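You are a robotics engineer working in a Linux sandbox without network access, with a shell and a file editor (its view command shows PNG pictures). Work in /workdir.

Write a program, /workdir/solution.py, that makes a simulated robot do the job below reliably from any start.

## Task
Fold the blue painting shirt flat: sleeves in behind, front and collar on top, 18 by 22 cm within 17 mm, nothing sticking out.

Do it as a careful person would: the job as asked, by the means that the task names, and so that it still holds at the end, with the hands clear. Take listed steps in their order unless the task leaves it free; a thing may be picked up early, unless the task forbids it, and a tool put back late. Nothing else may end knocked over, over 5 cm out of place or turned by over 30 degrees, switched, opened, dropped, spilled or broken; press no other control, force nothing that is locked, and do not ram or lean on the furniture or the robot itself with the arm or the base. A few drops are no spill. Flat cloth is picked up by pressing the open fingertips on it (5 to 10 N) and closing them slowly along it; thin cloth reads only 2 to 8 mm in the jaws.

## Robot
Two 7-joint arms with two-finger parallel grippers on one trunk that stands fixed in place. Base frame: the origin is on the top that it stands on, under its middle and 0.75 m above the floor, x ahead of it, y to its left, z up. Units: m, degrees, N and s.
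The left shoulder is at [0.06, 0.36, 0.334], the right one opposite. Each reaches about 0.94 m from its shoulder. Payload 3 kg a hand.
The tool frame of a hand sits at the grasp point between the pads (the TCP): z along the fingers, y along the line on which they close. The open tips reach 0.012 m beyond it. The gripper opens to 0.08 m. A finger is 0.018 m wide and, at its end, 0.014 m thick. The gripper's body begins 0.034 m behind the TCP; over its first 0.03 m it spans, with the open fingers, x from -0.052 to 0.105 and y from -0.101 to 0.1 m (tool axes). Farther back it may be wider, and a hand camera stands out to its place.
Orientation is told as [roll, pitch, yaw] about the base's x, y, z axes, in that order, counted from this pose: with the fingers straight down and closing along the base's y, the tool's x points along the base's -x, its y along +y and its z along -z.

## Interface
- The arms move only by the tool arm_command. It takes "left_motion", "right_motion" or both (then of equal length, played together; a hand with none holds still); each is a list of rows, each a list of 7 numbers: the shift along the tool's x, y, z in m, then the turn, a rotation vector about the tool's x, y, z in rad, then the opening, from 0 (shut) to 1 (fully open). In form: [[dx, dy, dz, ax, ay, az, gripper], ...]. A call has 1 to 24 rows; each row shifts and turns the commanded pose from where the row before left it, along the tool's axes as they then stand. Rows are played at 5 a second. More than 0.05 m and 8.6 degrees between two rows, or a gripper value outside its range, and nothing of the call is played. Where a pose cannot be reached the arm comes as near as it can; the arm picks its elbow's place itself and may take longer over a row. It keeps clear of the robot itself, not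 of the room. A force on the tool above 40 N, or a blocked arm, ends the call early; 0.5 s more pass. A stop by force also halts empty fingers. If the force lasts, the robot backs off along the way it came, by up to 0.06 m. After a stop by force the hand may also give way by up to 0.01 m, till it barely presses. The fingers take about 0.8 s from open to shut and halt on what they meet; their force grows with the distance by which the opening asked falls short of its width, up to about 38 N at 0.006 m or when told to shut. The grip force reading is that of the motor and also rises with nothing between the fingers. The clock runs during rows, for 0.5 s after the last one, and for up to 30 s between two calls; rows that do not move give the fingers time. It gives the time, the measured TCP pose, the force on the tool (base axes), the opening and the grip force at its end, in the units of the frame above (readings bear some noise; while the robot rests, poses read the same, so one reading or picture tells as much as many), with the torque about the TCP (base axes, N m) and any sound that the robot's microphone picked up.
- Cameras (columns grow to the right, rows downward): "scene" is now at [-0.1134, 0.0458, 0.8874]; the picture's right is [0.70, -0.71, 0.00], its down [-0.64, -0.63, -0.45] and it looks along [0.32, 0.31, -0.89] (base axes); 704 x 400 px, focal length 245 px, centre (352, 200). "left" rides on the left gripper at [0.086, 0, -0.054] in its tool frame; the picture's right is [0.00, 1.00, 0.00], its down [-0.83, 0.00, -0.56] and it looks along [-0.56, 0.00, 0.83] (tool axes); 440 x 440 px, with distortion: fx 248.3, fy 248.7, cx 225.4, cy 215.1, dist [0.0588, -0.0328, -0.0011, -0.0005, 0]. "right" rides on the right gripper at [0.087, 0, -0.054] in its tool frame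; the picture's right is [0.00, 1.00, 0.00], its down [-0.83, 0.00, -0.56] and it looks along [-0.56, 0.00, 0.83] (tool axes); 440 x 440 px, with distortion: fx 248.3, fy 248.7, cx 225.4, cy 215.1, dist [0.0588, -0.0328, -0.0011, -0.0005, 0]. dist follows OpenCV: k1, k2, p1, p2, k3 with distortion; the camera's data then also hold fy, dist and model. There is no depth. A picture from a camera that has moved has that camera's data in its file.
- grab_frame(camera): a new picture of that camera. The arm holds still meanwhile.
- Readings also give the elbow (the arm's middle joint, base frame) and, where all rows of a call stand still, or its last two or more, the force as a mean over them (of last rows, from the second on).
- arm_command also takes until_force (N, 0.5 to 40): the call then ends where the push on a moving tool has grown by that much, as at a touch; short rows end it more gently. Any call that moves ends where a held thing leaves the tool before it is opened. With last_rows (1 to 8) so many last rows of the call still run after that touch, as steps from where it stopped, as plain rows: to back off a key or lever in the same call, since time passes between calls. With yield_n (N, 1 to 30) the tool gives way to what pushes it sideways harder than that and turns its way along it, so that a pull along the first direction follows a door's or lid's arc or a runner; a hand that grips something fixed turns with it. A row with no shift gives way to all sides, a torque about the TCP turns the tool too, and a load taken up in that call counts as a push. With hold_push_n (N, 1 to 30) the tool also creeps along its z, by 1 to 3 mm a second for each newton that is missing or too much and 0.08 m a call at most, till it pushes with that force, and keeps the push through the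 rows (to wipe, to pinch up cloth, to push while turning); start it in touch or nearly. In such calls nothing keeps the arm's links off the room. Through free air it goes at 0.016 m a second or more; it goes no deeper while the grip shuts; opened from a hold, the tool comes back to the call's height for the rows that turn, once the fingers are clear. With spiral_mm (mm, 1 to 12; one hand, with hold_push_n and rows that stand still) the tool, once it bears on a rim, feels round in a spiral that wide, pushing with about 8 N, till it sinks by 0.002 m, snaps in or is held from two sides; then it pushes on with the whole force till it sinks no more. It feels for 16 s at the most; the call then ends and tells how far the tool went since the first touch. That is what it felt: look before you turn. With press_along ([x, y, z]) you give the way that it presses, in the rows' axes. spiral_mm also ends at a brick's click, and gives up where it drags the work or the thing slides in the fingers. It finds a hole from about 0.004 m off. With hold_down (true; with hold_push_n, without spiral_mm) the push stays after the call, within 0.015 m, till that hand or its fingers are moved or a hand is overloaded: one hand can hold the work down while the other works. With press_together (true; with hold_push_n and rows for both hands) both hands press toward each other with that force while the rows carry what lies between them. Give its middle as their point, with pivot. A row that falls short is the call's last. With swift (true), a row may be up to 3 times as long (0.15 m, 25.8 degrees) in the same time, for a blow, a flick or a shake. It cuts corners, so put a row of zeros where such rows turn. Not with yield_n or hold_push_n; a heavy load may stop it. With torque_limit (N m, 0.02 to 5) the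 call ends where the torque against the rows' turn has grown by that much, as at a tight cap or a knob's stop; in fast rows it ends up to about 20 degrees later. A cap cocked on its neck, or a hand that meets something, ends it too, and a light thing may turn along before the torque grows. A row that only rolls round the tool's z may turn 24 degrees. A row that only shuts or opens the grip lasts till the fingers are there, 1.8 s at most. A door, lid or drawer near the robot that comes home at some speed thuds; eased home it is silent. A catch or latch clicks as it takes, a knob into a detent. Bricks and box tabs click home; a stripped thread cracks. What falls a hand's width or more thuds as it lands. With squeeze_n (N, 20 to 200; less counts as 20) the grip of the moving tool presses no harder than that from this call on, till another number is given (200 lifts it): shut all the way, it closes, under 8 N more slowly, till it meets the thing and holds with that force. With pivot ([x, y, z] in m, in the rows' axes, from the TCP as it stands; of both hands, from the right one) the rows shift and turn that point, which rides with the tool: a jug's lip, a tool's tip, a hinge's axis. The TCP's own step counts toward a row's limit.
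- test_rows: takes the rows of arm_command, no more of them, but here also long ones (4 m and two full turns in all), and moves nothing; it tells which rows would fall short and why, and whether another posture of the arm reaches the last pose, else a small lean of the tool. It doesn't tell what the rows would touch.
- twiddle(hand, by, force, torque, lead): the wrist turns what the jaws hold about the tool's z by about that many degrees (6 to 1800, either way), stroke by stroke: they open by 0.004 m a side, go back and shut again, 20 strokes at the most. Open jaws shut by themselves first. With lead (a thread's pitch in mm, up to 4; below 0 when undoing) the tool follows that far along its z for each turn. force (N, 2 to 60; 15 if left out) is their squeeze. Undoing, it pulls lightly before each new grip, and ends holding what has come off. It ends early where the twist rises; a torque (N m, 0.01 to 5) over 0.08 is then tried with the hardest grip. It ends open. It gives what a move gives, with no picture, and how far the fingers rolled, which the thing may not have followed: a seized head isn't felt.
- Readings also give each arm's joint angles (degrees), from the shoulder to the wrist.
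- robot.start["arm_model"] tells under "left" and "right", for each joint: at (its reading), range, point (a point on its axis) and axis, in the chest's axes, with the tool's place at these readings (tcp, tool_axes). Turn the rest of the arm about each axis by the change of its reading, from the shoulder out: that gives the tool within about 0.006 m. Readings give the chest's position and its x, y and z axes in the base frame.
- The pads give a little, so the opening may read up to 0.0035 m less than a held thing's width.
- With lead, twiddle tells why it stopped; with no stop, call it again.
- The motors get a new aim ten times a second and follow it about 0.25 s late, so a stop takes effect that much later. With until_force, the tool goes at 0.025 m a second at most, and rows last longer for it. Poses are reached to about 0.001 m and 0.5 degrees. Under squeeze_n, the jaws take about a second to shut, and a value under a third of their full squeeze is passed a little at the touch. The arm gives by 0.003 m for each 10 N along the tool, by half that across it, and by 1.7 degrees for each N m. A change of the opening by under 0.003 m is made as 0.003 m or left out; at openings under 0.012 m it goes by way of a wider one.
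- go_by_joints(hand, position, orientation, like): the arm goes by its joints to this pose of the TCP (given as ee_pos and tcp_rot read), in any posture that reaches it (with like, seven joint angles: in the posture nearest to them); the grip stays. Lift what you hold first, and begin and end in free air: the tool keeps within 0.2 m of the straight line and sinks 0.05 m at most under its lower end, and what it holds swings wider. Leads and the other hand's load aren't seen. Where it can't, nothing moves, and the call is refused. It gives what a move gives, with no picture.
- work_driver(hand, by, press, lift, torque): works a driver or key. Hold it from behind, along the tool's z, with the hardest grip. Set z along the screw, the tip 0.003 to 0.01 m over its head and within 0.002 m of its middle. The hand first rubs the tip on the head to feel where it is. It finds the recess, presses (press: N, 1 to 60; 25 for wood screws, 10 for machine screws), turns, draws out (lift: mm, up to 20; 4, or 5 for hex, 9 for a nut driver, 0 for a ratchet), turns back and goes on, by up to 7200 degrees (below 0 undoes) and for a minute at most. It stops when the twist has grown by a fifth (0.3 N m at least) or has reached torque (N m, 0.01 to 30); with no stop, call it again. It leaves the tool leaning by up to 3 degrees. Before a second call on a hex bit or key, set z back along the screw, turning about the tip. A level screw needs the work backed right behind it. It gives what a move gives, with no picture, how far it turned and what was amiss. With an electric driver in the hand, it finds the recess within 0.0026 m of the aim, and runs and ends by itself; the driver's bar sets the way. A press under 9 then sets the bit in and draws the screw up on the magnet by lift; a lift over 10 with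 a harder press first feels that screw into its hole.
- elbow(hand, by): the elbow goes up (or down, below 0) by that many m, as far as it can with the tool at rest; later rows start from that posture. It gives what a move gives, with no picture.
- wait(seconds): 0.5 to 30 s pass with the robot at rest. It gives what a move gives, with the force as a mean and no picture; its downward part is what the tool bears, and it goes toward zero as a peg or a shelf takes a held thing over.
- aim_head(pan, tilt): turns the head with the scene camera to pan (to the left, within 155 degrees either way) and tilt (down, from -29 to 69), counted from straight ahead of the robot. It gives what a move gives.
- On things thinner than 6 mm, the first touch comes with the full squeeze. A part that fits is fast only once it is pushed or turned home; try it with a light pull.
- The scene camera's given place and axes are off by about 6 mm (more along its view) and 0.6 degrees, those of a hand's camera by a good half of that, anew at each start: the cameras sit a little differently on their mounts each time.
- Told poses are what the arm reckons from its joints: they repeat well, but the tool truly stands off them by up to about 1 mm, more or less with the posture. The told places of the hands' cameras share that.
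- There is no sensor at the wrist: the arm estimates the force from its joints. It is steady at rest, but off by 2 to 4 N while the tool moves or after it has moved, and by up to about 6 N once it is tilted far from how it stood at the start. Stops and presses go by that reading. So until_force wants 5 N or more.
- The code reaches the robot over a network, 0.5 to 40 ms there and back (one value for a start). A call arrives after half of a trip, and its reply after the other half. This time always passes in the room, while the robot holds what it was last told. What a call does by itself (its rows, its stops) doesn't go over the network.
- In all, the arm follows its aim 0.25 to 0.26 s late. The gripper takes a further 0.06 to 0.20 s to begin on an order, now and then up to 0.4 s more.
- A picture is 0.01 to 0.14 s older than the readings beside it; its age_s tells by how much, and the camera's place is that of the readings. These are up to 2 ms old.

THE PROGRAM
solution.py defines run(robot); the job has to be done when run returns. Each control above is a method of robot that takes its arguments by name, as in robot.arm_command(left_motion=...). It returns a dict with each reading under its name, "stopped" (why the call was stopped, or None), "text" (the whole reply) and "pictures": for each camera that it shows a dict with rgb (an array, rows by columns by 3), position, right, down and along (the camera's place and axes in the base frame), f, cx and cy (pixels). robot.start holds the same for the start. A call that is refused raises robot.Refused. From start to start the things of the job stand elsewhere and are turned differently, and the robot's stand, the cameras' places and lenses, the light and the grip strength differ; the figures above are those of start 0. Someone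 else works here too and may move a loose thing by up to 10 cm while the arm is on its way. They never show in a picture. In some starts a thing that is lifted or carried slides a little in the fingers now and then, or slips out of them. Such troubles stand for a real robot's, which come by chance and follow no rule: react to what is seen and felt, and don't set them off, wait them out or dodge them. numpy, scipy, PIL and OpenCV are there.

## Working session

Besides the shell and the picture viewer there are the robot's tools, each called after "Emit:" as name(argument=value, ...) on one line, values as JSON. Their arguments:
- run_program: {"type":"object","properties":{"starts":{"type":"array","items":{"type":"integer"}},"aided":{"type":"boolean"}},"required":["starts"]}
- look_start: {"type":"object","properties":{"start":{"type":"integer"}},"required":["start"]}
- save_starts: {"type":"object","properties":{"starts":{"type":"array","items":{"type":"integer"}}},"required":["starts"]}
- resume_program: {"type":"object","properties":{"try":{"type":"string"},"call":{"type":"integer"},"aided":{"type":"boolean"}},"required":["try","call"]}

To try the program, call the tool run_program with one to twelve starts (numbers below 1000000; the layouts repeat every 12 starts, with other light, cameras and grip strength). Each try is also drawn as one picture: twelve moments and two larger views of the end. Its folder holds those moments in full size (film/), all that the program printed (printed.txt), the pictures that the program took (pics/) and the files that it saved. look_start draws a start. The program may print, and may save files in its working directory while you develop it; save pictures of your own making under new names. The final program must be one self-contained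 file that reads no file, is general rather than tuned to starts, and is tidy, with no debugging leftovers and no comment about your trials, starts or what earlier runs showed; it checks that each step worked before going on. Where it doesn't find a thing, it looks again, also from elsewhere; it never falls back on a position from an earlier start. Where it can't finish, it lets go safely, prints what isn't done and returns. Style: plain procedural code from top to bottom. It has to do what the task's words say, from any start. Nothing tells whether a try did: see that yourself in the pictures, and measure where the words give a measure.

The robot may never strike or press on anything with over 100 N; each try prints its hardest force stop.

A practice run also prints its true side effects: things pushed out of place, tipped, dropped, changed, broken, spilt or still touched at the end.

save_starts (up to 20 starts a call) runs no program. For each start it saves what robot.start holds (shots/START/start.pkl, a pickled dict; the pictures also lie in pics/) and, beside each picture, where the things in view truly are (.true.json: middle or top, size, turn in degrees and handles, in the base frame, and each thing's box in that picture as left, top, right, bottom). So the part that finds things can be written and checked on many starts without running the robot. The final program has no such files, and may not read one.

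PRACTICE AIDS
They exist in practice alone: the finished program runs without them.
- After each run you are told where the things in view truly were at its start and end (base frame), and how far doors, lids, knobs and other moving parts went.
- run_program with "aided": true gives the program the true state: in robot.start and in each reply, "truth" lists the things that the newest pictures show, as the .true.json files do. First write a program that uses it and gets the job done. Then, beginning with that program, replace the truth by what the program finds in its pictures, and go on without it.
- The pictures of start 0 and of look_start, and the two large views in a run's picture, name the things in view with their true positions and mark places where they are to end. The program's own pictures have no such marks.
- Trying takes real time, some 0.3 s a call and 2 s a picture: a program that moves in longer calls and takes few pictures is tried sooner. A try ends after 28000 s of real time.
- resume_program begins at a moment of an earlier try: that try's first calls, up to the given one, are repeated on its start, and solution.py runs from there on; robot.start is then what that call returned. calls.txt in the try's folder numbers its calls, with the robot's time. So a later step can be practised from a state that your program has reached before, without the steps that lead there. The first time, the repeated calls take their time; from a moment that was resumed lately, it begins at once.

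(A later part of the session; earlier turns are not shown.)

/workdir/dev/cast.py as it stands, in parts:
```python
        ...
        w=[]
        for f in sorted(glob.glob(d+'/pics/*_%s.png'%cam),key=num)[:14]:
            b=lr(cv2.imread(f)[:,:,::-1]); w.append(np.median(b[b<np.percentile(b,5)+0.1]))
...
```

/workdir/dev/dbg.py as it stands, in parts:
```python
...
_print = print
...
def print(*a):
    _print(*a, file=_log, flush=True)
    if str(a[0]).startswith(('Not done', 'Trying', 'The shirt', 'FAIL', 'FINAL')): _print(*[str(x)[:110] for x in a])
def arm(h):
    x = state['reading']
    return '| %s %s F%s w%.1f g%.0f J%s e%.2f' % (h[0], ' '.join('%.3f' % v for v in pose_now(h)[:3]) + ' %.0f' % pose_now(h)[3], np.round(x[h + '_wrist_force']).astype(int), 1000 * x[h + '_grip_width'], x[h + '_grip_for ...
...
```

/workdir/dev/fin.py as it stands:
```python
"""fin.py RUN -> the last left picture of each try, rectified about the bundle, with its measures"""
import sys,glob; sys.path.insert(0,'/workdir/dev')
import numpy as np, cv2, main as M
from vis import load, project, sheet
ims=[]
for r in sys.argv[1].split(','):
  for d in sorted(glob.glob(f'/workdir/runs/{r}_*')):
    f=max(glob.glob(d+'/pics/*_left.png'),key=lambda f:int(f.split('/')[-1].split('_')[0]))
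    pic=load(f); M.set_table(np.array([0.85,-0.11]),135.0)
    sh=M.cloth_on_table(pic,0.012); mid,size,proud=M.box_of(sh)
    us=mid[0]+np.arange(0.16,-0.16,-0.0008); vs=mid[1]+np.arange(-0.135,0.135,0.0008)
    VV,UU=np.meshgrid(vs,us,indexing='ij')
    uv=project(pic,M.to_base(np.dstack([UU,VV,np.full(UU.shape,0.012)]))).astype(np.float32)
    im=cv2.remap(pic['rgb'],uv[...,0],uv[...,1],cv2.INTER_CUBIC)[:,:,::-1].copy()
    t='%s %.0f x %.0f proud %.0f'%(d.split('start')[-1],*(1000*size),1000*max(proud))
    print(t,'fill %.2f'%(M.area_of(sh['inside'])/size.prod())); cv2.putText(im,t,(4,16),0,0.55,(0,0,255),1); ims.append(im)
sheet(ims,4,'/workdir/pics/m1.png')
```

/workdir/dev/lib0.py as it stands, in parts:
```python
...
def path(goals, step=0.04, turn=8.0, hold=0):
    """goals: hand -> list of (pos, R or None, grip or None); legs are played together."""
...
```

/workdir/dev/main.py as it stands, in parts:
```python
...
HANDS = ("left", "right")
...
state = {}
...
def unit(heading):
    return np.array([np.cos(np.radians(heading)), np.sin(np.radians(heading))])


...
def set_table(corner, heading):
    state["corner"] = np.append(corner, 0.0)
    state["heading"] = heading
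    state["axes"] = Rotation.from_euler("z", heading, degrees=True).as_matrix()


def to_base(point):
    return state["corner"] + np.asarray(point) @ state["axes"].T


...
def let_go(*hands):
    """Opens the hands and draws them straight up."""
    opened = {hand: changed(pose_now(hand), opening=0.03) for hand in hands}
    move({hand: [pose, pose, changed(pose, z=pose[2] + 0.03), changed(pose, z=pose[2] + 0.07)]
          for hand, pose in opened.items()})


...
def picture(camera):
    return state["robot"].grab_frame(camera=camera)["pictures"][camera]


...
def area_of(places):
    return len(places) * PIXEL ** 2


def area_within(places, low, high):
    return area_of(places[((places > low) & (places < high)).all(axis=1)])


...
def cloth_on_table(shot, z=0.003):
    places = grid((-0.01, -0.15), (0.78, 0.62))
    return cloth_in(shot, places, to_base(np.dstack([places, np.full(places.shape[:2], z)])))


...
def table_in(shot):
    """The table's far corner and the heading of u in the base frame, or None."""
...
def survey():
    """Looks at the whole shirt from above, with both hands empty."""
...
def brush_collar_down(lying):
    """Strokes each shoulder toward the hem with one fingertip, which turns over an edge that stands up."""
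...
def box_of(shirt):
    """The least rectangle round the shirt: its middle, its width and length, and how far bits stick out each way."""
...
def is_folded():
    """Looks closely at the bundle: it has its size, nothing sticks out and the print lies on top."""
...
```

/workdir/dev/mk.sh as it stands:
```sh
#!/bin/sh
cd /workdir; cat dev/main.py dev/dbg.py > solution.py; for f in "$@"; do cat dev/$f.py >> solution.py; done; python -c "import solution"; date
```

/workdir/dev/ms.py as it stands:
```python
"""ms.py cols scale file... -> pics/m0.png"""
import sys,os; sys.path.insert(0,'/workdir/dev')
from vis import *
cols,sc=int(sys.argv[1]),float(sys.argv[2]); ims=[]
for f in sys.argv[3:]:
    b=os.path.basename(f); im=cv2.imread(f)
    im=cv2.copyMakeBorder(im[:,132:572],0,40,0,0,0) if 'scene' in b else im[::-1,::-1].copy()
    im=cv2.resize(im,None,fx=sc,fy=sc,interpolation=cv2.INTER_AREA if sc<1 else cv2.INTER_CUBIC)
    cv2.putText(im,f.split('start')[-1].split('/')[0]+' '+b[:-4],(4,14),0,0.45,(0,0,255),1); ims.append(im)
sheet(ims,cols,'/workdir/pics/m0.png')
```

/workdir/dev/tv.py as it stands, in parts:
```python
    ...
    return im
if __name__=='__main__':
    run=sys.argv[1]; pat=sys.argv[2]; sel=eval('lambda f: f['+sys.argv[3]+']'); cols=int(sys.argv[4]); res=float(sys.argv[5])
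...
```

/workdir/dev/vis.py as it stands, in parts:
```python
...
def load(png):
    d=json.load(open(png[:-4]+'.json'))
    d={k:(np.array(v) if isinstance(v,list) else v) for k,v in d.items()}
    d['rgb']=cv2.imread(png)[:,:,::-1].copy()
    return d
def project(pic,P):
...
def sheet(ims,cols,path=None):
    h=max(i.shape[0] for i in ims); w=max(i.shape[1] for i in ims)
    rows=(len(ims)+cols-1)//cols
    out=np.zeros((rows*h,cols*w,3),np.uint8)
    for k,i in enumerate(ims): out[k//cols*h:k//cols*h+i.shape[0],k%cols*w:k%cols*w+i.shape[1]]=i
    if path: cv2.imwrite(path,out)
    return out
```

Emit:
run_program(starts=[240,241,242,243,244,245,246,247,248,249,250,251])

```text
start 240: the program ran to its end; ended at 233 s after 94 calls; force stops 0; side effects: none; picture: runs/048_start240/film.png
truly, at the start (base frame, m): blue painting shirt middle [0.295, 0.14, 0.022], its own corners (two of the hem, then the upper outer ends) [[0.301, 0.196, 0.003], [0.298, 0.134, 0.002], [0.225, 0.143, 0.001], [0.416, 0.12, 0.002]], the middle of its top edge [0.302, 0.083, 0.002], 22% lying open
truly, at the end (base frame, m): blue painting shirt middle [0.515, -0.058, 0.014], its own corners (two of the hem, then the upper outer ends) [[0.614, -0.109, 0.017], [0.581, -0.149, 0.015], [0.484, -0.084, 0.009], [0.546, -0.023, 0.009]], the middle of its top edge [0.587, -0.124, 0.016], 25% lying open
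The shirt is folded.

start 241: the program ran to its end; ended at 251 s after 101 calls; force stops 0; side effects: none; picture: runs/048_start241/film.png
truly, at the start (base frame, m): blue painting shirt middle [0.315, 0.122, 0.022], its own corners (two of the hem, then the upper outer ends) [[0.333, 0.175, 0.003], [0.317, 0.115, 0.002], [0.248, 0.14, 0.001], [0.429, 0.075, 0.002]], the middle of its top edge [0.31, 0.064, 0.002], 22% lying open
truly, at the end (base frame, m): blue painting shirt middle [0.502, -0.064, 0.014], its own corners (two of the hem, then the upper outer ends) [[0.598, -0.124, 0.021], [0.529, -0.176, 0.028], [0.457, -0.097, 0.011], [0.528, 0.008, 0.013]], the middle of its top edge [0.568, -0.112, 0.016], 27% lying open
The shirt is folded.

start 242: the program ran to its end; ended at 240 s after 94 calls; force stops 0; side effects: none; picture: runs/048_start242/film.png
truly, at the start (base frame, m): blue painting shirt middle [0.251, 0.139, 0.022], its own corners (two of the hem, then the upper outer ends) [[0.286, 0.182, 0.003], [0.249, 0.132, 0.002], [0.195, 0.181, 0.001], [0.339, 0.054, 0.002]], the middle of its top edge [0.224, 0.088, 0.002], 22% lying open
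truly, at the end (base frame, m): blue painting shirt middle [0.509, -0.06, 0.014], its own corners (two of the hem, then the upper outer ends) [[0.615, -0.117, 0.013], [0.582, -0.141, 0.013], [0.474, -0.093, 0.008], [0.541, -0.011, 0.009]], the middle of its top edge [0.576, -0.123, 0.011], 25% lying open
The shirt is folded.

start 243: the program ran to its end; ended at 229 s after 95 calls; force stops 0; side effects: none; picture: runs/048_start243/film.png
truly, at the start (base frame, m): blue painting shirt middle [0.298, 0.084, 0.022], its own corners (two of the hem, then the upper outer ends) [[0.317, 0.136, 0.003], [0.3, 0.077, 0.002], [0.231, 0.103, 0.001], [0.411, 0.035, 0.002]], the middle of its top edge [0.292, 0.026, 0.002], 22% lying open
truly, at the end (base frame, m): blue painting shirt middle [0.466, -0.08, 0.013], its own corners (two of the hem, then the upper outer ends) [[0.574, -0.124, 0.009], [0.55, -0.152, 0.012], [0.411, -0.133, 0.018], [0.494, -0.007, 0.008]], the middle of its top edge [0.536, -0.139, 0.017], 27% lying open
The shirt is folded.

start 244: the program ran to its end; ended at 222 s after 95 calls; force stops 0; side effects: none; picture: runs/048_start244/film.png
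truly, at the start (base frame, m): blue painting shirt middle [0.165, 0.003, 0.022], its own corners (two of the hem, then the upper outer ends) [[0.175, 0.058, 0.003], [0.167, -0.004, 0.002], [0.095, 0.013, 0.001], [0.284, -0.028, 0.002]], the middle of its top edge [0.166, -0.055, 0.002], 22% lying open
truly, at the end (base frame, m): blue painting shirt middle [0.438, -0.127, 0.015], its own corners (two of the hem, then the upper outer ends) [[0.537, -0.174, 0.011], [0.495, -0.218, 0.018], [0.414, -0.122, 0.011], [0.464, -0.07, 0.011]], the middle of its top edge [0.497, -0.186, 0.016], 26% lying open
The shirt is folded.

start 245: the program ran to its end; ended at 241 s after 95 calls; force stops 0; side effects: none; picture: runs/048_start245/film.png
truly, at the start (base frame, m): blue painting shirt middle [0.22, 0.077, 0.022], its own corners (two of the hem, then the upper outer ends) [[0.237, 0.13, 0.003], [0.221, 0.07, 0.002], [0.152, 0.095, 0.001], [0.334, 0.032, 0.002]], the middle of its top edge [0.215, 0.02, 0.002], 22% lying open
truly, at the end (base frame, m): blue painting shirt middle [0.47, -0.09, 0.014], its own corners (two of the hem, then the upper outer ends) [[0.587, -0.148, 0.011], [0.544, -0.181, 0.011], [0.413, -0.121, 0.009], [0.522, -0.033, 0.016]], the middle of its top edge [0.508, -0.151, 0.023], 27% lying open
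The shirt is folded.

start 246: the program ran to its end; ended at 231 s after 95 calls; force stops 0; side effects: none; picture: runs/048_start246/film.png
truly, at the start (base frame, m): blue painting shirt middle [0.241, 0.11, 0.022], its own corners (two of the hem, then the upper outer ends) [[0.254, 0.164, 0.003], [0.243, 0.103, 0.002], [0.172, 0.122, 0.001], [0.359, 0.074, 0.002]], the middle of its top edge [0.241, 0.052, 0.002], 22% lying open
truly, at the end (base frame, m): blue painting shirt middle [0.5, -0.061, 0.014], its own corners (two of the hem, then the upper outer ends) [[0.598, -0.12, 0.016], [0.553, -0.156, 0.01], [0.448, -0.107, 0.009], [0.526, -0.007, 0.015]], the middle of its top edge [0.577, -0.127, 0.014], 25% lying open
The shirt is folded.

start 247: the program ran to its end; ended at 231 s after 100 calls; force stops 0; side effects: none; picture: runs/048_start247/film.png
truly, at the start (base frame, m): blue painting shirt middle [0.217, 0.022, 0.022], its own corners (two of the hem, then the upper outer ends) [[0.254, 0.064, 0.003], [0.216, 0.015, 0.002], [0.162, 0.066, 0.001], [0.303, -0.066, 0.002]], the middle of its top edge [0.189, -0.028, 0.002], 22% lying open
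truly, at the end (base frame, m): blue painting shirt middle [0.43, -0.124, 0.013], its own corners (two of the hem, then the upper outer ends) [[0.532, -0.191, 0.013], [0.491, -0.24, 0.013], [0.375, -0.145, 0.009], [0.48, -0.075, 0.009]], the middle of its top edge [0.486, -0.184, 0.006], 29% lying open
The shirt is folded.

start 248: the program ran to its end; ended at 260 s after 107 calls; force stops 0; side effects: none; picture: runs/048_start248/film.png
truly, at the start (base frame, m): blue painting shirt middle [0.251, 0.102, 0.022], its own corners (two of the hem, then the upper outer ends) [[0.247, 0.157, 0.003], [0.255, 0.096, 0.002], [0.181, 0.093, 0.001], [0.374, 0.102, 0.002]], the middle of its top edge [0.267, 0.046, 0.002], 22% lying open
truly, at the end (base frame, m): blue painting shirt middle [0.498, -0.058, 0.015], its own corners (two of the hem, then the upper outer ends) [[0.609, -0.115, 0.023], [0.569, -0.178, 0.01], [0.434, -0.035, 0.017], [0.522, -0.035, 0.007]], the middle of its top edge [0.539, -0.129, 0.013], 28% lying open
Trying again: the far side could not be picked up
The shirt is folded.

start 249: the program ran to its end; ended at 240 s after 95 calls; force stops 0; side effects: none; picture: runs/048_start249/film.png
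truly, at the start (base frame, m): blue painting shirt middle [0.31, 0.127, 0.022], its own corners (two of the hem, then the upper outer ends) [[0.321, 0.181, 0.003], [0.312, 0.12, 0.002], [0.24, 0.138, 0.001], [0.428, 0.094, 0.002]], the middle of its top edge [0.311, 0.069, 0.002], 22% lying open
truly, at the end (base frame, m): blue painting shirt middle [0.516, -0.055, 0.014], its own corners (two of the hem, then the upper outer ends) [[0.615, -0.111, 0.01], [0.579, -0.147, 0.016], [0.486, -0.082, 0.015], [0.569, -0.01, 0.01]], the middle of its top edge [0.574, -0.112, 0.01], 27% lying open
The shirt is folded.

start 250: the program ran to its end; ended at 229 s after 94 calls; force stops 0; side effects: none; picture: runs/048_start250/film.png
truly, at the start (base frame, m): blue painting shirt middle [0.246, 0.092, 0.022], its own corners (two of the hem, then the upper outer ends) [[0.274, 0.14, 0.003], [0.246, 0.085, 0.002], [0.184, 0.125, 0.001], [0.347, 0.022, 0.002]], the middle of its top edge [0.228, 0.037, 0.002], 22% lying open
truly, at the end (base frame, m): blue painting shirt middle [0.51, -0.057, 0.014], its own corners (two of the hem, then the upper outer ends) [[0.605, -0.122, 0.019], [0.577, -0.157, 0.016], [0.477, -0.093, 0.009], [0.547, -0.014, 0.009]], the middle of its top edge [0.565, -0.114, 0.006], 27% lying open
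The shirt is folded.

start 251: the program ran to its end; ended at 237 s after 94 calls; force stops 0; side effects: none; picture: runs/048_start251/film.png
truly, at the start (base frame, m): blue painting shirt middle [0.302, 0.081, 0.022], its own corners (two of the hem, then the upper outer ends) [[0.314, 0.135, 0.003], [0.304, 0.074, 0.002], [0.233, 0.092, 0.001], [0.42, 0.047, 0.002]], the middle of its top edge [0.302, 0.023, 0.002], 22% lying open
truly, at the end (base frame, m): blue painting shirt middle [0.509, -0.057, 0.014], its own corners (two of the hem, then the upper outer ends) [[0.598, -0.12, 0.024], [0.568, -0.149, 0.016], [0.466, -0.087, 0.009], [0.554, 0.006, 0.012]], the middle of its top edge [0.577, -0.119, 0.019], 25% lying open
The shirt is folded.
```

```bash
cd /workdir && python dev/fin.py 048
```

```text
240 180 x 212 proud 5 fill 0.76
241 184 x 219 proud 6 fill 0.81
242 181 x 216 proud 4 fill 0.78
243 185 x 221 proud 4 fill 0.79
244 192 x 205 proud 5 fill 0.76
245 181 x 220 proud 4 fill 0.86
246 181 x 213 proud 4 fill 0.79
247 184 x 225 proud 4 fill 0.84
248 183 x 232 proud 6 fill 0.81
249 182 x 223 proud 5 fill 0.80
250 179 x 223 proud 2 fill 0.83
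251 171 x 214 proud 5 fill 0.80
```

View /workdir/pics/m1.png

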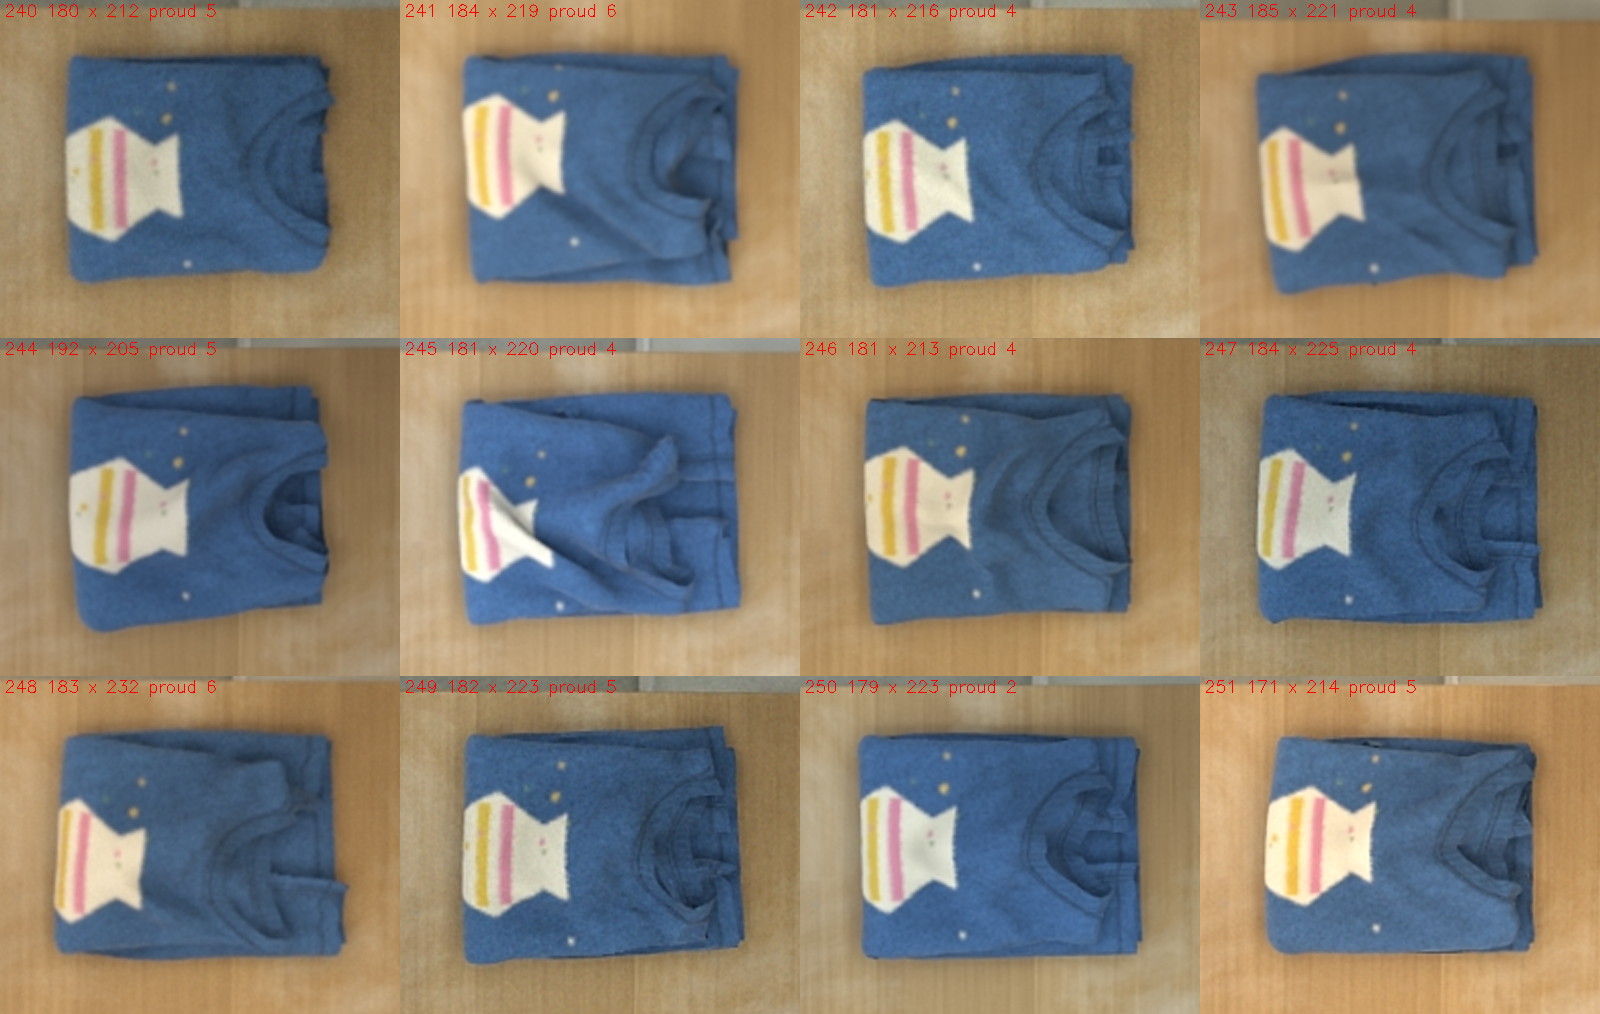

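```bash
cd /workdir && cat > dev/seq.py <<'EOF'
"""seq.py RUN starts slice -> left pictures from above, rectified in a table frame found from the try's own pictures"""
import sys,glob; sys.path.insert(0,'/workdir/dev')
import numpy as np, cv2, main as M
from vis import load, project, sheet
def pics(d,cam): return sorted([f for f in glob.glob(d+'/pics/*_%s.png'%cam) if not f.split('/')[-1].startswith('000')],key=lambda f:int(f.split('/')[-1].split('_')[0]))
def table(d):
    M.set_table(np.zeros(2),180.0); M.set_table(*M.table_in(load(pics(d,'left')[0])))
def view(f,box=(0.04,0.58,-0.02,0.40),res=0.0011,z=0.003):
    pic=load(f); us=np.arange(box[1],box[0],-res); vs=np.arange(box[2],box[3],res)
    VV,UU=np.meshgrid(vs,us,indexing='ij')
    uv=project(pic,M.to_base(np.dstack([UU,VV,np.full(UU.shape,z)]))).astype(np.float32)
    im=cv2.remap(pic['rgb'],uv[...,0],uv[...,1],cv2.INTER_CUBIC)[:,:,::-1].copy()
    for u in np.arange(0,0.7,0.1):
        for v in np.arange(0,0.5,0.1): cv2.drawMarker(im,(int(round((box[1]-u)/res)),int(round((v-box[2])/res))),(0,0,255),cv2.MARKER_CROSS,6,1)
    cv2.putText(im,f.split('/')[-3]+' '+f.split('/')[-1][:-4],(4,14),0,0.45,(0,0,255),1); return im
if __name__=='__main__':
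    ims=[]
    for s in sys.argv[2].split(','):
        d=f'/workdir/runs/{sys.argv[1]}_start{s}'; table(d); print(s,M.state['corner'][:2].tolist(),M.state['heading'])
        ims+=[view(f,(0.04,0.58,-0.02,0.36),0.0011) for f in eval('pics(d,"left")['+sys.argv[3]+']')]
    sheet(ims,3,'/workdir/pics/m1.png')
EOF
python dev/seq.py 048 245,244,241,248 -4:-1; tail -22 runs/048_start245/calls.txt; ls runs/048_start245/film
```

```text
245 [0.7023500189683922, -0.1385533316117243] 134.66321529011404
244 [0.6688649645293748, -0.17213499696970375] 135.12910210126563
241 [0.7341647942836624, -0.10571401249802737] 135.26973099880652
248 [0.7317809064484908, -0.09908331176245208] 134.63530892670258
74 179.1 s arm_command
75 182.6 s arm_command
76 188.7 s arm_command
77 190.2 s arm_command
78 193.3 s go_by_joints
79 194.4 s arm_command
80 200.3 s go_by_joints
81 200.3 s grab_frame
82 204.9 s go_by_joints
83 207.3 s go_by_joints
84 210.5 s arm_command
85 212.1 s arm_command
86 220.6 s arm_command
87 225.6 s arm_command
88 227.3 s arm_command
89 231.4 s arm_command
90 232.7 s arm_command
91 235.0 s go_by_joints
92 238.8 s go_by_joints
93 238.8 s grab_frame
94 241.0 s go_by_joints
95 241.0 s grab_frame
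00_0s.png
01_16s.png
02_35s.png
03_58s.png
04_72s.png
05_89s.png
06_102s.png
07_124s.png
08_158s.png
09_189s.png
10_212s.png
11_241s.png
```

View /workdir/pics/m1.png

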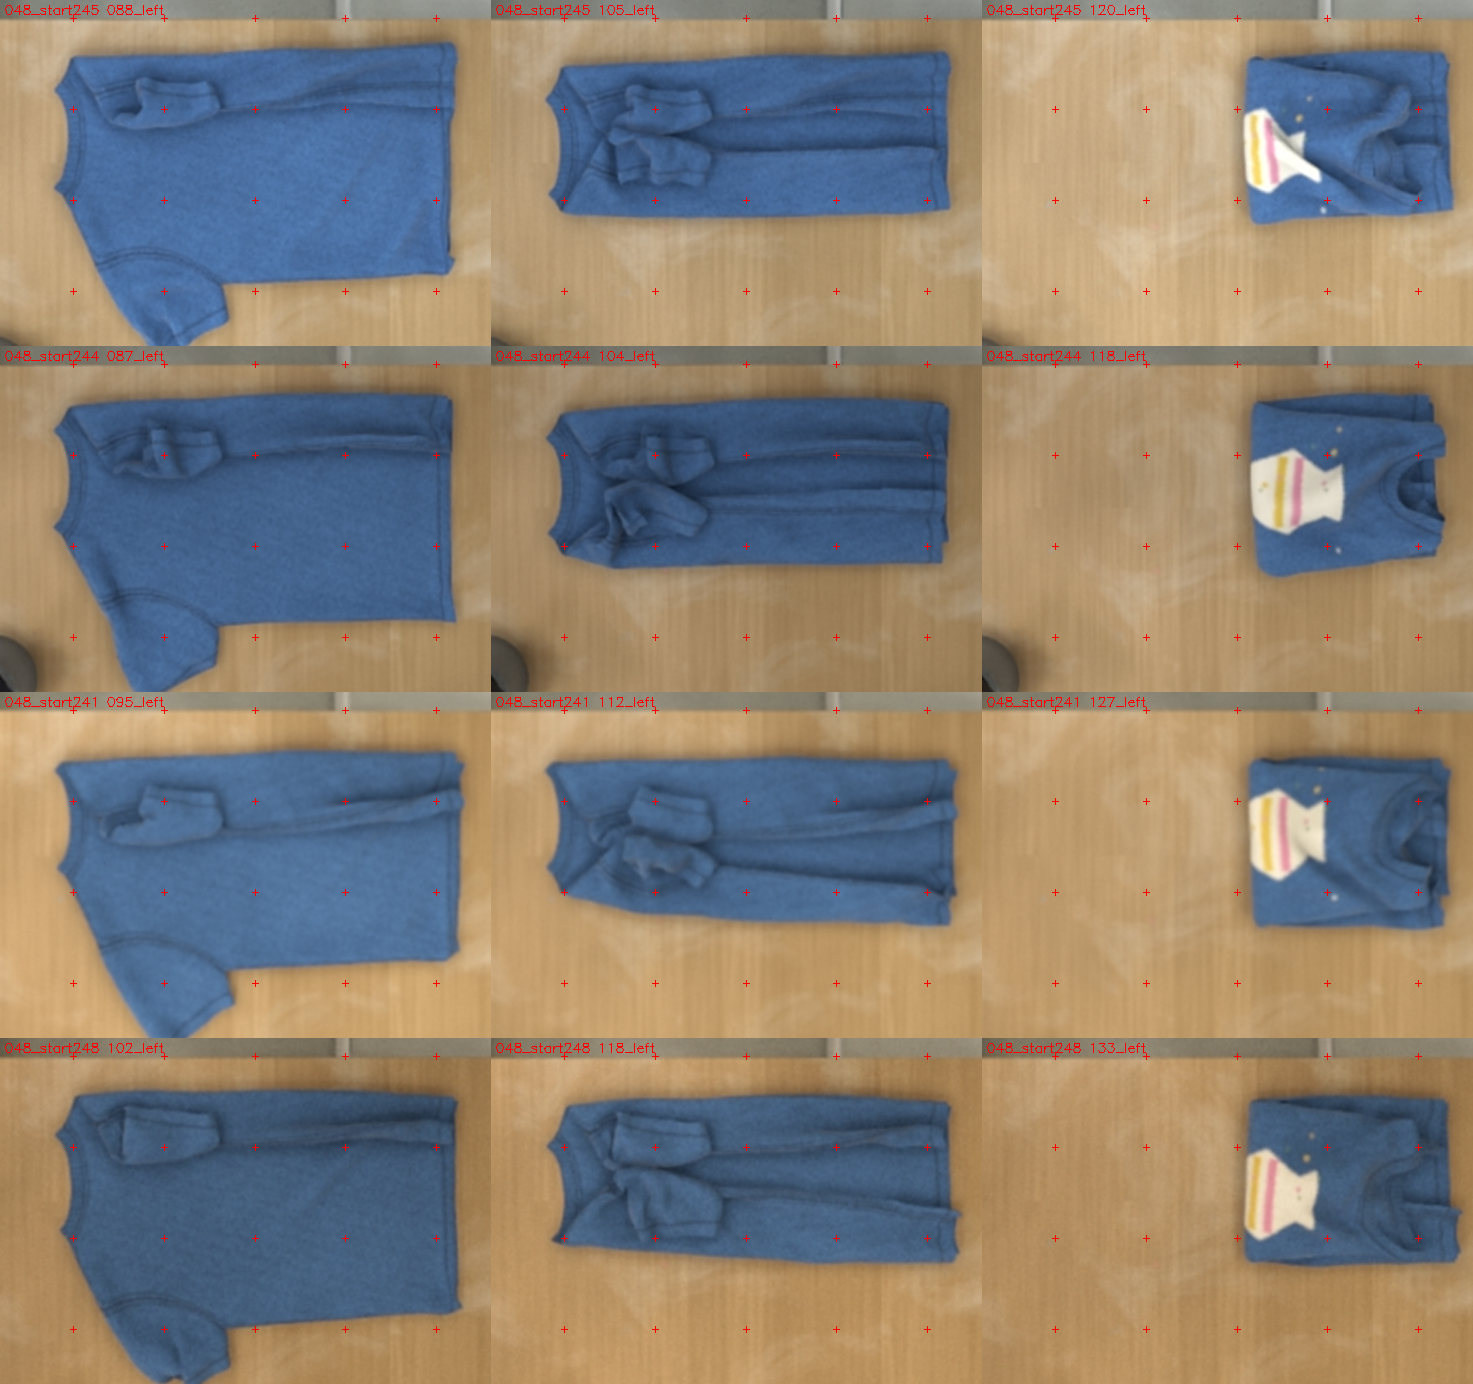

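```bash
cd /workdir && cat > dev/res245.py <<'EOF'

def _run(robot):
    state.update(robot=robot, reading=robot.start, opening={hand: 0.0 for hand in HANDS})
    set_table(np.array([0.7023500189683922, -0.1385533316117243]), 134.66321529011404)
    _print(*[arm(h) for h in HANDS])
    for c in ('left', 'right', 'scene'): picture(c)
    _print(state['truth'])
    let_go(*HANDS)
    for c in ('left', 'right'): picture(c)
    _print(state['truth']['top_z'], *[arm(h) for h in HANDS])
    brush_collar_down(dict(origin=np.array([0.08, 0.036]), axes=np.eye(2), width=0.175))
    is_folded() if survey() else 0
    _print(state['truth'])
EOF
sh dev/mk.sh res245
```

```text
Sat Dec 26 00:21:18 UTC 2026
```

Emit:
resume_program(try="048_start245", call=87, aided=true)

```text
start 245: the program ran to its end; ended at 243 s after 13 calls; force stops 0; side effects: none; picture: runs/049_start245/film.png
truly, at the start (base frame, m): blue painting shirt middle [0.22, 0.077, 0.022], its own corners (two of the hem, then the upper outer ends) [[0.237, 0.13, 0.003], [0.221, 0.07, 0.002], [0.152, 0.095, 0.001], [0.334, 0.032, 0.002]], the middle of its top edge [0.215, 0.02, 0.002], 22% lying open
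truly, at the end (base frame, m): blue painting shirt middle [0.47, -0.09, 0.014], its own corners (two of the hem, then the upper outer ends) [[0.587, -0.148, 0.011], [0.544, -0.181, 0.011], [0.413, -0.121, 0.009], [0.522, -0.033, 0.016]], the middle of its top edge [0.508, -0.151, 0.023], 27% lying open
| l 0.126 0.060 0.031 -90 F[-1  1  1] w1.4 g21 J[  6  60  43  90 -50  51] e0.54 | r 0.122 0.196 0.030 90 F[-2  1  0] w2.3 g21 J[ 18  23   3 144  -5  13] e0.21
{'name': 'blue painting shirt', 'centre': [0.472, -0.092, 0.014], 'corners': [[0.509, -0.235, 0.013], [0.62, -0.107, 0.013], [0.468, 0.032, 0.023], [0.347, -0.095, 0.014]], 'top_z': 0.046, 'own_corners': [[0.587, -0.148, 0.011], [0.544, -0.181, 0.011], [0.413, -0.123, 0.009], [0.523, -0.035, 0.015]], 'lies_open': 0.27, 'neck': [0.505, -0.152, 0.029]}
0.052 | l 0.126 0.060 0.101 -90 F[-1  0  0] w30.5 g0 J[  3  53  47  93 -45  55] e0.55 | r 0.122 0.196 0.100 90 F[ 0 -1 -1] w30.4 g0 J[ 17  11   5 147  -2  23] e0.24
{'name': 'blue painting shirt', 'centre': [0.47, -0.09, 0.014], 'corners': [[0.508, -0.235, 0.013], [0.62, -0.107, 0.013], [0.466, 0.035, 0.018], [0.345, -0.093, 0.011]], 'top_z': 0.048, 'own_corners': [[0.587, -0.148, 0.011], [0.544, -0.181, 0.011], [0.413, -0.121, 0.009], [0.522, -0.033, 0.016]], 'lies_open': 0.27, 'neck': [0.508, -0.151, 0.023]}
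FINAL  [0.179 0.22 ] 0.048
```

```bash
cd /workdir && ls runs/049_start245/pics/*.png; python dev/ms.py 3 1.1 $(ls runs/049_start245/pics/*.png | grep -v '/000_' | grep -v scene | head -6); cat runs/049_start245/log.txt | cut -c1-200
```

```text
runs/049_start245/pics/115_left.png
runs/049_start245/pics/116_right.png
runs/049_start245/pics/117_scene.png
runs/049_start245/pics/119_left.png
runs/049_start245/pics/120_right.png
runs/049_start245/pics/126_left.png
runs/049_start245/pics/128_left.png
TABLE [0.7023500189683922, -0.1385533316117243] 134.66321529011404
      truth left [[0.074, 0.089, 0.011], [0.081, 0.142, 0.011], [0.215, 0.194, 0.009], [0.2, 0.055, 0.015], [0.129, 0.15, 0.029]] [0.169 0.206] 0.27 0.046
      truth right [[0.074, 0.089, 0.011], [0.081, 0.142, 0.011], [0.214, 0.195, 0.009], [0.2, 0.055, 0.015], [0.129, 0.15, 0.029]] [0.169 0.206] 0.27 0.046
      truth scene [[0.074, 0.089, 0.011], [0.081, 0.142, 0.011], [0.214, 0.195, 0.009], [0.2, 0.055, 0.015], [0.129, 0.15, 0.029]] [0.169 0.206] 0.27 0.046
227.5/623 n=4  | l 0.126 0.060 0.101 -90 F[-1  0  0] w30.5 g0 J[  3  53  47  93 -45  55] e0.55 | r 0.122 0.196 0.100 90 F[ 0 -1 -1] w30.4 g0 J[ 17  11   5 147  -2  23] e0.24 
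      truth left [[0.074, 0.089, 0.011], [0.081, 0.142, 0.011], [0.216, 0.193, 0.009], [0.202, 0.054, 0.016], [0.131, 0.151, 0.025]] [0.17  0.209] 0.27 0.052
      truth right [[0.074, 0.089, 0.011], [0.081, 0.142, 0.011], [0.216, 0.193, 0.009], [0.202, 0.054, 0.016], [0.131, 0.151, 0.025]] [0.17  0.209] 0.27 0.052
231.6/637 n=18  | l 0.135 0.060 0.100 -90 F[-3 -1  0] w80.0 g0 J[  5  55  47  87 -42  66] e0.54 | r 0.135 0.196 0.100 90 F[-1 -1 -2] w80.0 g0 J[ 10  11  12 146  11  27] e0.23 
233.7/638 n=4  | l 0.219 0.006 0.150 -90 F[-1 -1  2] w80.0 g0 J[-16  37  55 115 -40  50] e0.64 | r 0.220 0.249 0.150 90 F[ 0  1 -1] w80.0 g0 J[ 17 -10  17 161   6  28] e0.30 
236.0/640 swing | r 0.220 0.414 0.451 90 F[-1  0 -1] w80.0 g0 J[ 20 -65   2 150   2  95] e0.40 
240.6/642 swing | l 0.340 0.029 0.388 90 F[ 2 -2  1] w80.0 g0 J[ 36  -9 -12 122  30  82] e0.78 
      truth left [[0.074, 0.089, 0.011], [0.081, 0.142, 0.011], [0.216, 0.193, 0.009], [0.202, 0.054, 0.016], [0.128, 0.147, 0.023]] [0.17  0.209] 0.27 0.048
242.8/644 swing | l 0.230 0.059 0.327 90 F[-2  1  1] w80.0 g0 J[ -1  12  34 109  28  72] e0.68 
      truth left [[0.074, 0.089, 0.011], [0.081, 0.142, 0.011], [0.216, 0.193, 0.009], [0.202, 0.054, 0.016], [0.128, 0.147, 0.023]] [0.17  0.209] 0.27 0.048
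BOX [0.1794 0.2205] [0.0032 0.0019] pale 0.0047
FINAL  [0.179 0.22 ] 0.048
```

View /workdir/pics/m0.png

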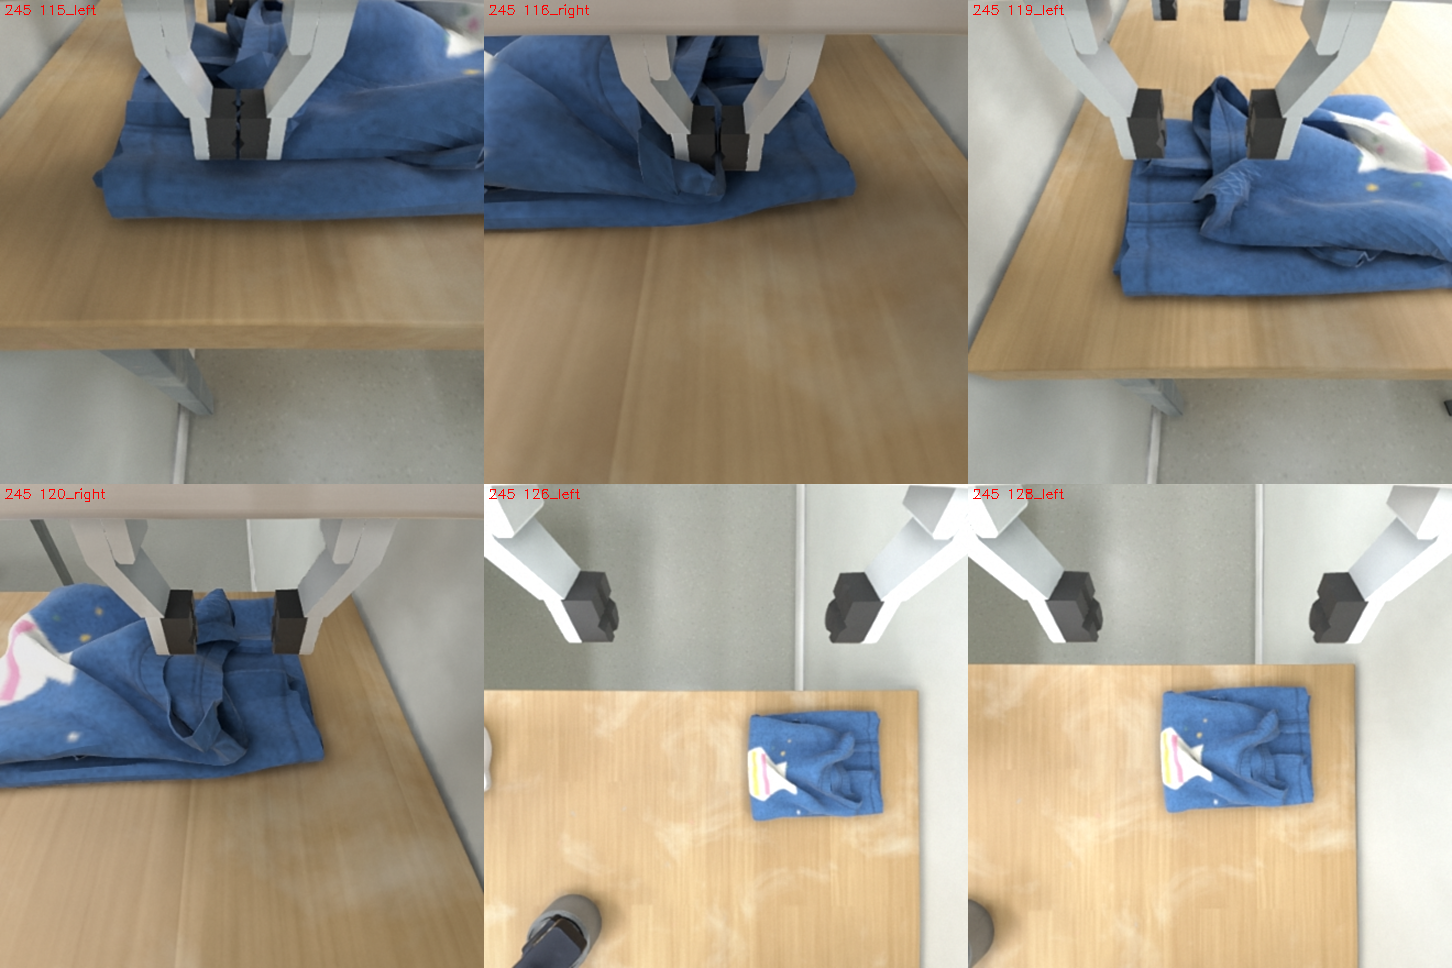

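```bash
cd /workdir && cat > dev/pr.py <<'EOF'
import sys,glob,pickle; sys.path.insert(0,'/workdir/dev')
import numpy as np, cv2, main as M, seq
from vis import load, sheet
out=[]
for r in sys.argv[1].split(','):
  for d in sorted(glob.glob(f'/workdir/runs/{r}_*')):
    try: seq.table(d)
    except Exception: continue
    for f in seq.pics(d,'left')[1:]:
        import json; j=json.load(open(f[:-4]+'.json'))
        if abs(j['position'][2]-0.42)>0.01: continue
        sh=M.cloth_on_table(load(f),0.012)
        if sh: out.append((d.split('/')[-1],f,sh,M.state['corner'][:2].copy(),M.state['heading']))
pickle.dump(out,open('/tmp/finals.pkl','wb')); print(len(out))
EOF
python dev/pr.py 035,036,037,038,047,048
cat > dev/pr2.py <<'EOF'
import sys,pickle; sys.path.insert(0,'/workdir/dev')
import numpy as np, cv2, main as M, seq
from vis import sheet
from scipy.spatial import cKDTree
rows=[]
for n,f,sh,c,h in pickle.load(open('/tmp/finals.pkl','rb')):
    mid,size,proud=M.box_of(sh)
    p=sh['pale']; p=p[((p>mid-(0.12,0.065))&(p<mid+(0.12,0.065))).all(axis=1)]; p=p[p[:,0]>mid[0]-0.02]
    if len(p)<100: continue
    best=[]
    for a in range(-14,15,2):
        ax=M.unit(90+a); q=p-2*np.outer((p-p.mean(0))@ax,ax)
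        best.append((np.mean(cKDTree(p).query(q)[0]<0.002),a))
    sym,a=max(best)
    rows.append((sym,n,f,c,h,size,proud,M.area_of(p),a,p.mean(0)-mid,M.area_within(sh['pale'],mid-(0.1,0.07),mid+(0.1,0.07))))
rows.sort(key=lambda r:r[0])
ims=[]
for sym,n,f,c,h,size,proud,area,a,off,old in rows:
    print('%-13s sym %.3f a %3d area %.4f old %.4f off %s size %s proud %.0f'%(n,sym,a,area,old,np.round(off*1000),np.round(size*1000),1000*max(proud)))
    M.set_table(c,h); im=seq.view(f,(0.04,0.34,0.0,0.26),0.0013,0.012); cv2.putText(im,'%.3f %.4f'%(sym,area),(4,192),0,0.5,(0,0,255),1); ims.append(im)
sheet(ims[:56],8,'/workdir/pics/m1.png')
EOF
python dev/pr2.py
```

```text
64
048_start245  sym 0.888 a   2 area 0.0040 old 0.0031 off [84. 18.] size [180. 221.] proud 3
036_start33   sym 0.940 a   2 area 0.0061 old 0.0065 off [57. 30.] size [176. 214.] proud 10
036_start55   sym 0.949 a   2 area 0.0062 old 0.0056 off [69.  3.] size [181. 216.] proud 3
038_start84   sym 0.951 a  -2 area 0.0053 old 0.0051 off [67.  7.] size [178. 205.] proud 3
037_start68   sym 0.951 a   4 area 0.0053 old 0.0043 off [79. 15.] size [181. 226.] proud 7
037_start73   sym 0.951 a  -2 area 0.0057 old 0.0054 off [71. -4.] size [190. 214.] proud 6
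038_start81   sym 0.959 a   2 area 0.0050 old 0.0042 off [80.  8.] size [182. 221.] proud 4
047_start119  sym 0.959 a   0 area 0.0051 old 0.0041 off [81.  7.] size [183. 223.] proud 3
035_start43   sym 0.961 a  10 area 0.0068 old 0.0065 off [64. 13.] size [192. 215.] proud 6
038_start79   sym 0.967 a  -4 area 0.0058 old 0.0048 off [78.  1.] size [178. 228.] proud 6
048_start251  sym 0.968 a   0 area 0.0059 old 0.0055 off [68. -0.] size [172. 213.] proud 4
036_start50   sym 0.969 a  -2 area 0.0054 old 0.0048 off [75.  6.] size [180. 216.] proud 4
048_start248  sym 0.975 a  -4 area 0.0049 old 0.0035 off [85. 15.] size [183. 232.] proud 5
038_start79   sym 0.976 a   4 area 0.0059 old 0.0051 off [74.  3.] size [183. 219.] proud 3
048_start247  sym 0.977 a  -4 area 0.0053 old 0.0042 off [80.  2.] size [184. 225.] proud 4
035_start47   sym 0.977 a   0 area 0.0065 old 0.0060 off [66. 13.] size [184. 214.] proud 2
047_start113  sym 0.978 a  -2 area 0.0061 old 0.0054 off [72.  1.] size [180. 221.] proud 4
047_start115  sym 0.978 a  -2 area 0.0057 old 0.0050 off [73. -3.] size [179. 217.] proud 2
038_start88   sym 0.983 a   2 area 0.0050 old 0.0042 off [78. -2.] size [188. 226.] proud 9
047_start110  sym 0.983 a   4 area 0.0062 old 0.0056 off [69.  8.] size [174. 218.] proud 5
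048_start246  sym 0.983 a  -2 area 0.0059 old 0.0053 off [70. -1.] size [181. 212.] proud 4
036_start51   sym 0.983 a  -4 area 0.0062 old 0.0055 off [70. -2.] size [183. 218.] proud 2
048_start244  sym 0.983 a  -2 area 0.0064 old 0.0064 off [60.  8.] size [190. 207.] proud 5
047_start109  sym 0.983 a  -2 area 0.0059 old 0.0049 off [76.  9.] size [168. 227.] proud 4
036_start49   sym 0.985 a   2 area 0.0057 old 0.0050 off [74.  0.] size [184. 216.] proud 4
048_start241  sym 0.985 a   2 area 0.0058 old 0.0052 off [ 72. -12.] size [184. 219.] proud 6
035_start44   sym 0.985 a  -4 area 0.0057 old 0.0050 off [74. -2.] size [184. 216.] proud 1
047_start118  sym 0.985 a   0 area 0.0059 old 0.0053 off [71.  6.] size [178. 220.] proud 5
038_start77   sym 0.985 a   0 area 0.0062 old 0.0054 off [72.  4.] size [184. 229.] proud 5
036_start56   sym 0.986 a   4 area 0.0061 old 0.0056 off [69. 12.] size [173. 218.] proud 3
037_start72   sym 0.987 a   8 area 0.0061 old 0.0054 off [71. 12.] size [176. 218.] proud 5
035_start26   sym 0.987 a   2 area 0.0066 old 0.0058 off [70. -3.] size [187. 219.] proud 2
036_start53   sym 0.987 a   2 area 0.0045 old 0.0036 off [83.  3.] size [175. 224.] proud 5
047_start117  sym 0.988 a   4 area 0.0053 old 0.0046 off [76. 13.] size [185. 219.] proud 2
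038_start85   sym 0.988 a   6 area 0.0062 old 0.0054 off [73. 12.] size [187. 220.] proud 10
037_start76   sym 0.988 a   0 area 0.0056 old 0.0052 off [71.  4.] size [168. 215.] proud 3
047_start116  sym 0.988 a   2 area 0.0057 old 0.0049 off [75.  5.] size [177. 220.] proud 3
048_start242  sym 0.988 a   2 area 0.0061 old 0.0055 off [71.  9.] size [181. 215.] proud 4
047_start108  sym 0.989 a   4 area 0.0062 old 0.0057 off [68.  7.] size [179. 214.] proud 3
036_start58   sym 0.989 a   0 area 0.0055 old 0.0046 off [78.  7.] size [180. 224.] proud 4
035_start52   sym 0.989 a   0 area 0.0059 old 0.0051 off [75.  2.] size [183. 219.] proud 3
047_start114  sym 0.989 a   2 area 0.0064 old 0.0060 off [66. 12.] size [192. 214.] proud 13
035_start45   sym 0.990 a   2 area 0.0067 old 0.0064 off [63.  9.] size [171. 210.] proud 2
047_start111  sym 0.990 a   2 area 0.0062 old 0.0056 off [70. 18.] size [174. 219.] proud 2
048_start249  sym 0.990 a  -2 area 0.0062 old 0.0054 off [72.  8.] size [182. 223.] proud 5
037_start71   sym 0.991 a   2 area 0.0060 old 0.0053 off [72.  6.] size [188. 218.] proud 5
037_start70   sym 0.991 a   4 area 0.0058 old 0.0053 off [71.  6.] size [177. 214.] proud 4
048_start250  sym 0.991 a   0 area 0.0056 old 0.0046 off [78.  3.] size [179. 222.] proud 1
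038_start86   sym 0.991 a  -4 area 0.0061 old 0.0057 off [67.  3.] size [182. 211.] proud 4
036_start64   sym 0.992 a   2 area 0.0058 old 0.0052 off [72.  7.] size [174. 216.] proud 2
037_start67   sym 0.992 a   0 area 0.0062 old 0.0056 off [70. -1.] size [183. 216.] proud 5
037_start65   sym 0.992 a  -2 area 0.0061 old 0.0056 off [70.  3.] size [174. 212.] proud 1
047_start114  sym 0.992 a   2 area 0.0062 old 0.0057 off [71.  8.] size [185. 217.] proud 7
037_start75   sym 0.992 a   0 area 0.0061 old 0.0055 off [71. 14.] size [176. 218.] proud 3
035_start38   sym 0.992 a   0 area 0.0067 old 0.0063 off [63.  4.] size [177. 212.] proud 4
038_start83   sym 0.993 a   0 area 0.0062 old 0.0057 off [67.  2.] size [179. 211.] proud 4
035_start33   sym 0.993 a  10 area 0.0069 old 0.0072 off [57. 11.] size [192. 208.] proud 6
037_start66   sym 0.993 a  -2 area 0.0057 old 0.0047 off [76. -6.] size [182. 224.] proud 3
048_start243  sym 0.993 a   6 area 0.0055 old 0.0047 off [76. 15.] size [184. 221.] proud 4
037_start69   sym 0.993 a   4 area 0.0061 old 0.0056 off [68. -3.] size [183. 211.] proud 3
047_start112  sym 0.994 a  -2 area 0.0062 old 0.0054 off [73. -3.] size [178. 222.] proud 6
037_start74   sym 0.995 a   0 area 0.0059 old 0.0057 off [66. 15.] size [174. 211.] proud 4
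036_start48   sym 0.995 a   0 area 0.0064 old 0.0062 off [63. 11.] size [174. 209.] proud 6
048_start240  sym 0.996 a   2 area 0.0066 old 0.0063 off [65.  8.] size [179. 212.] proud 6
```

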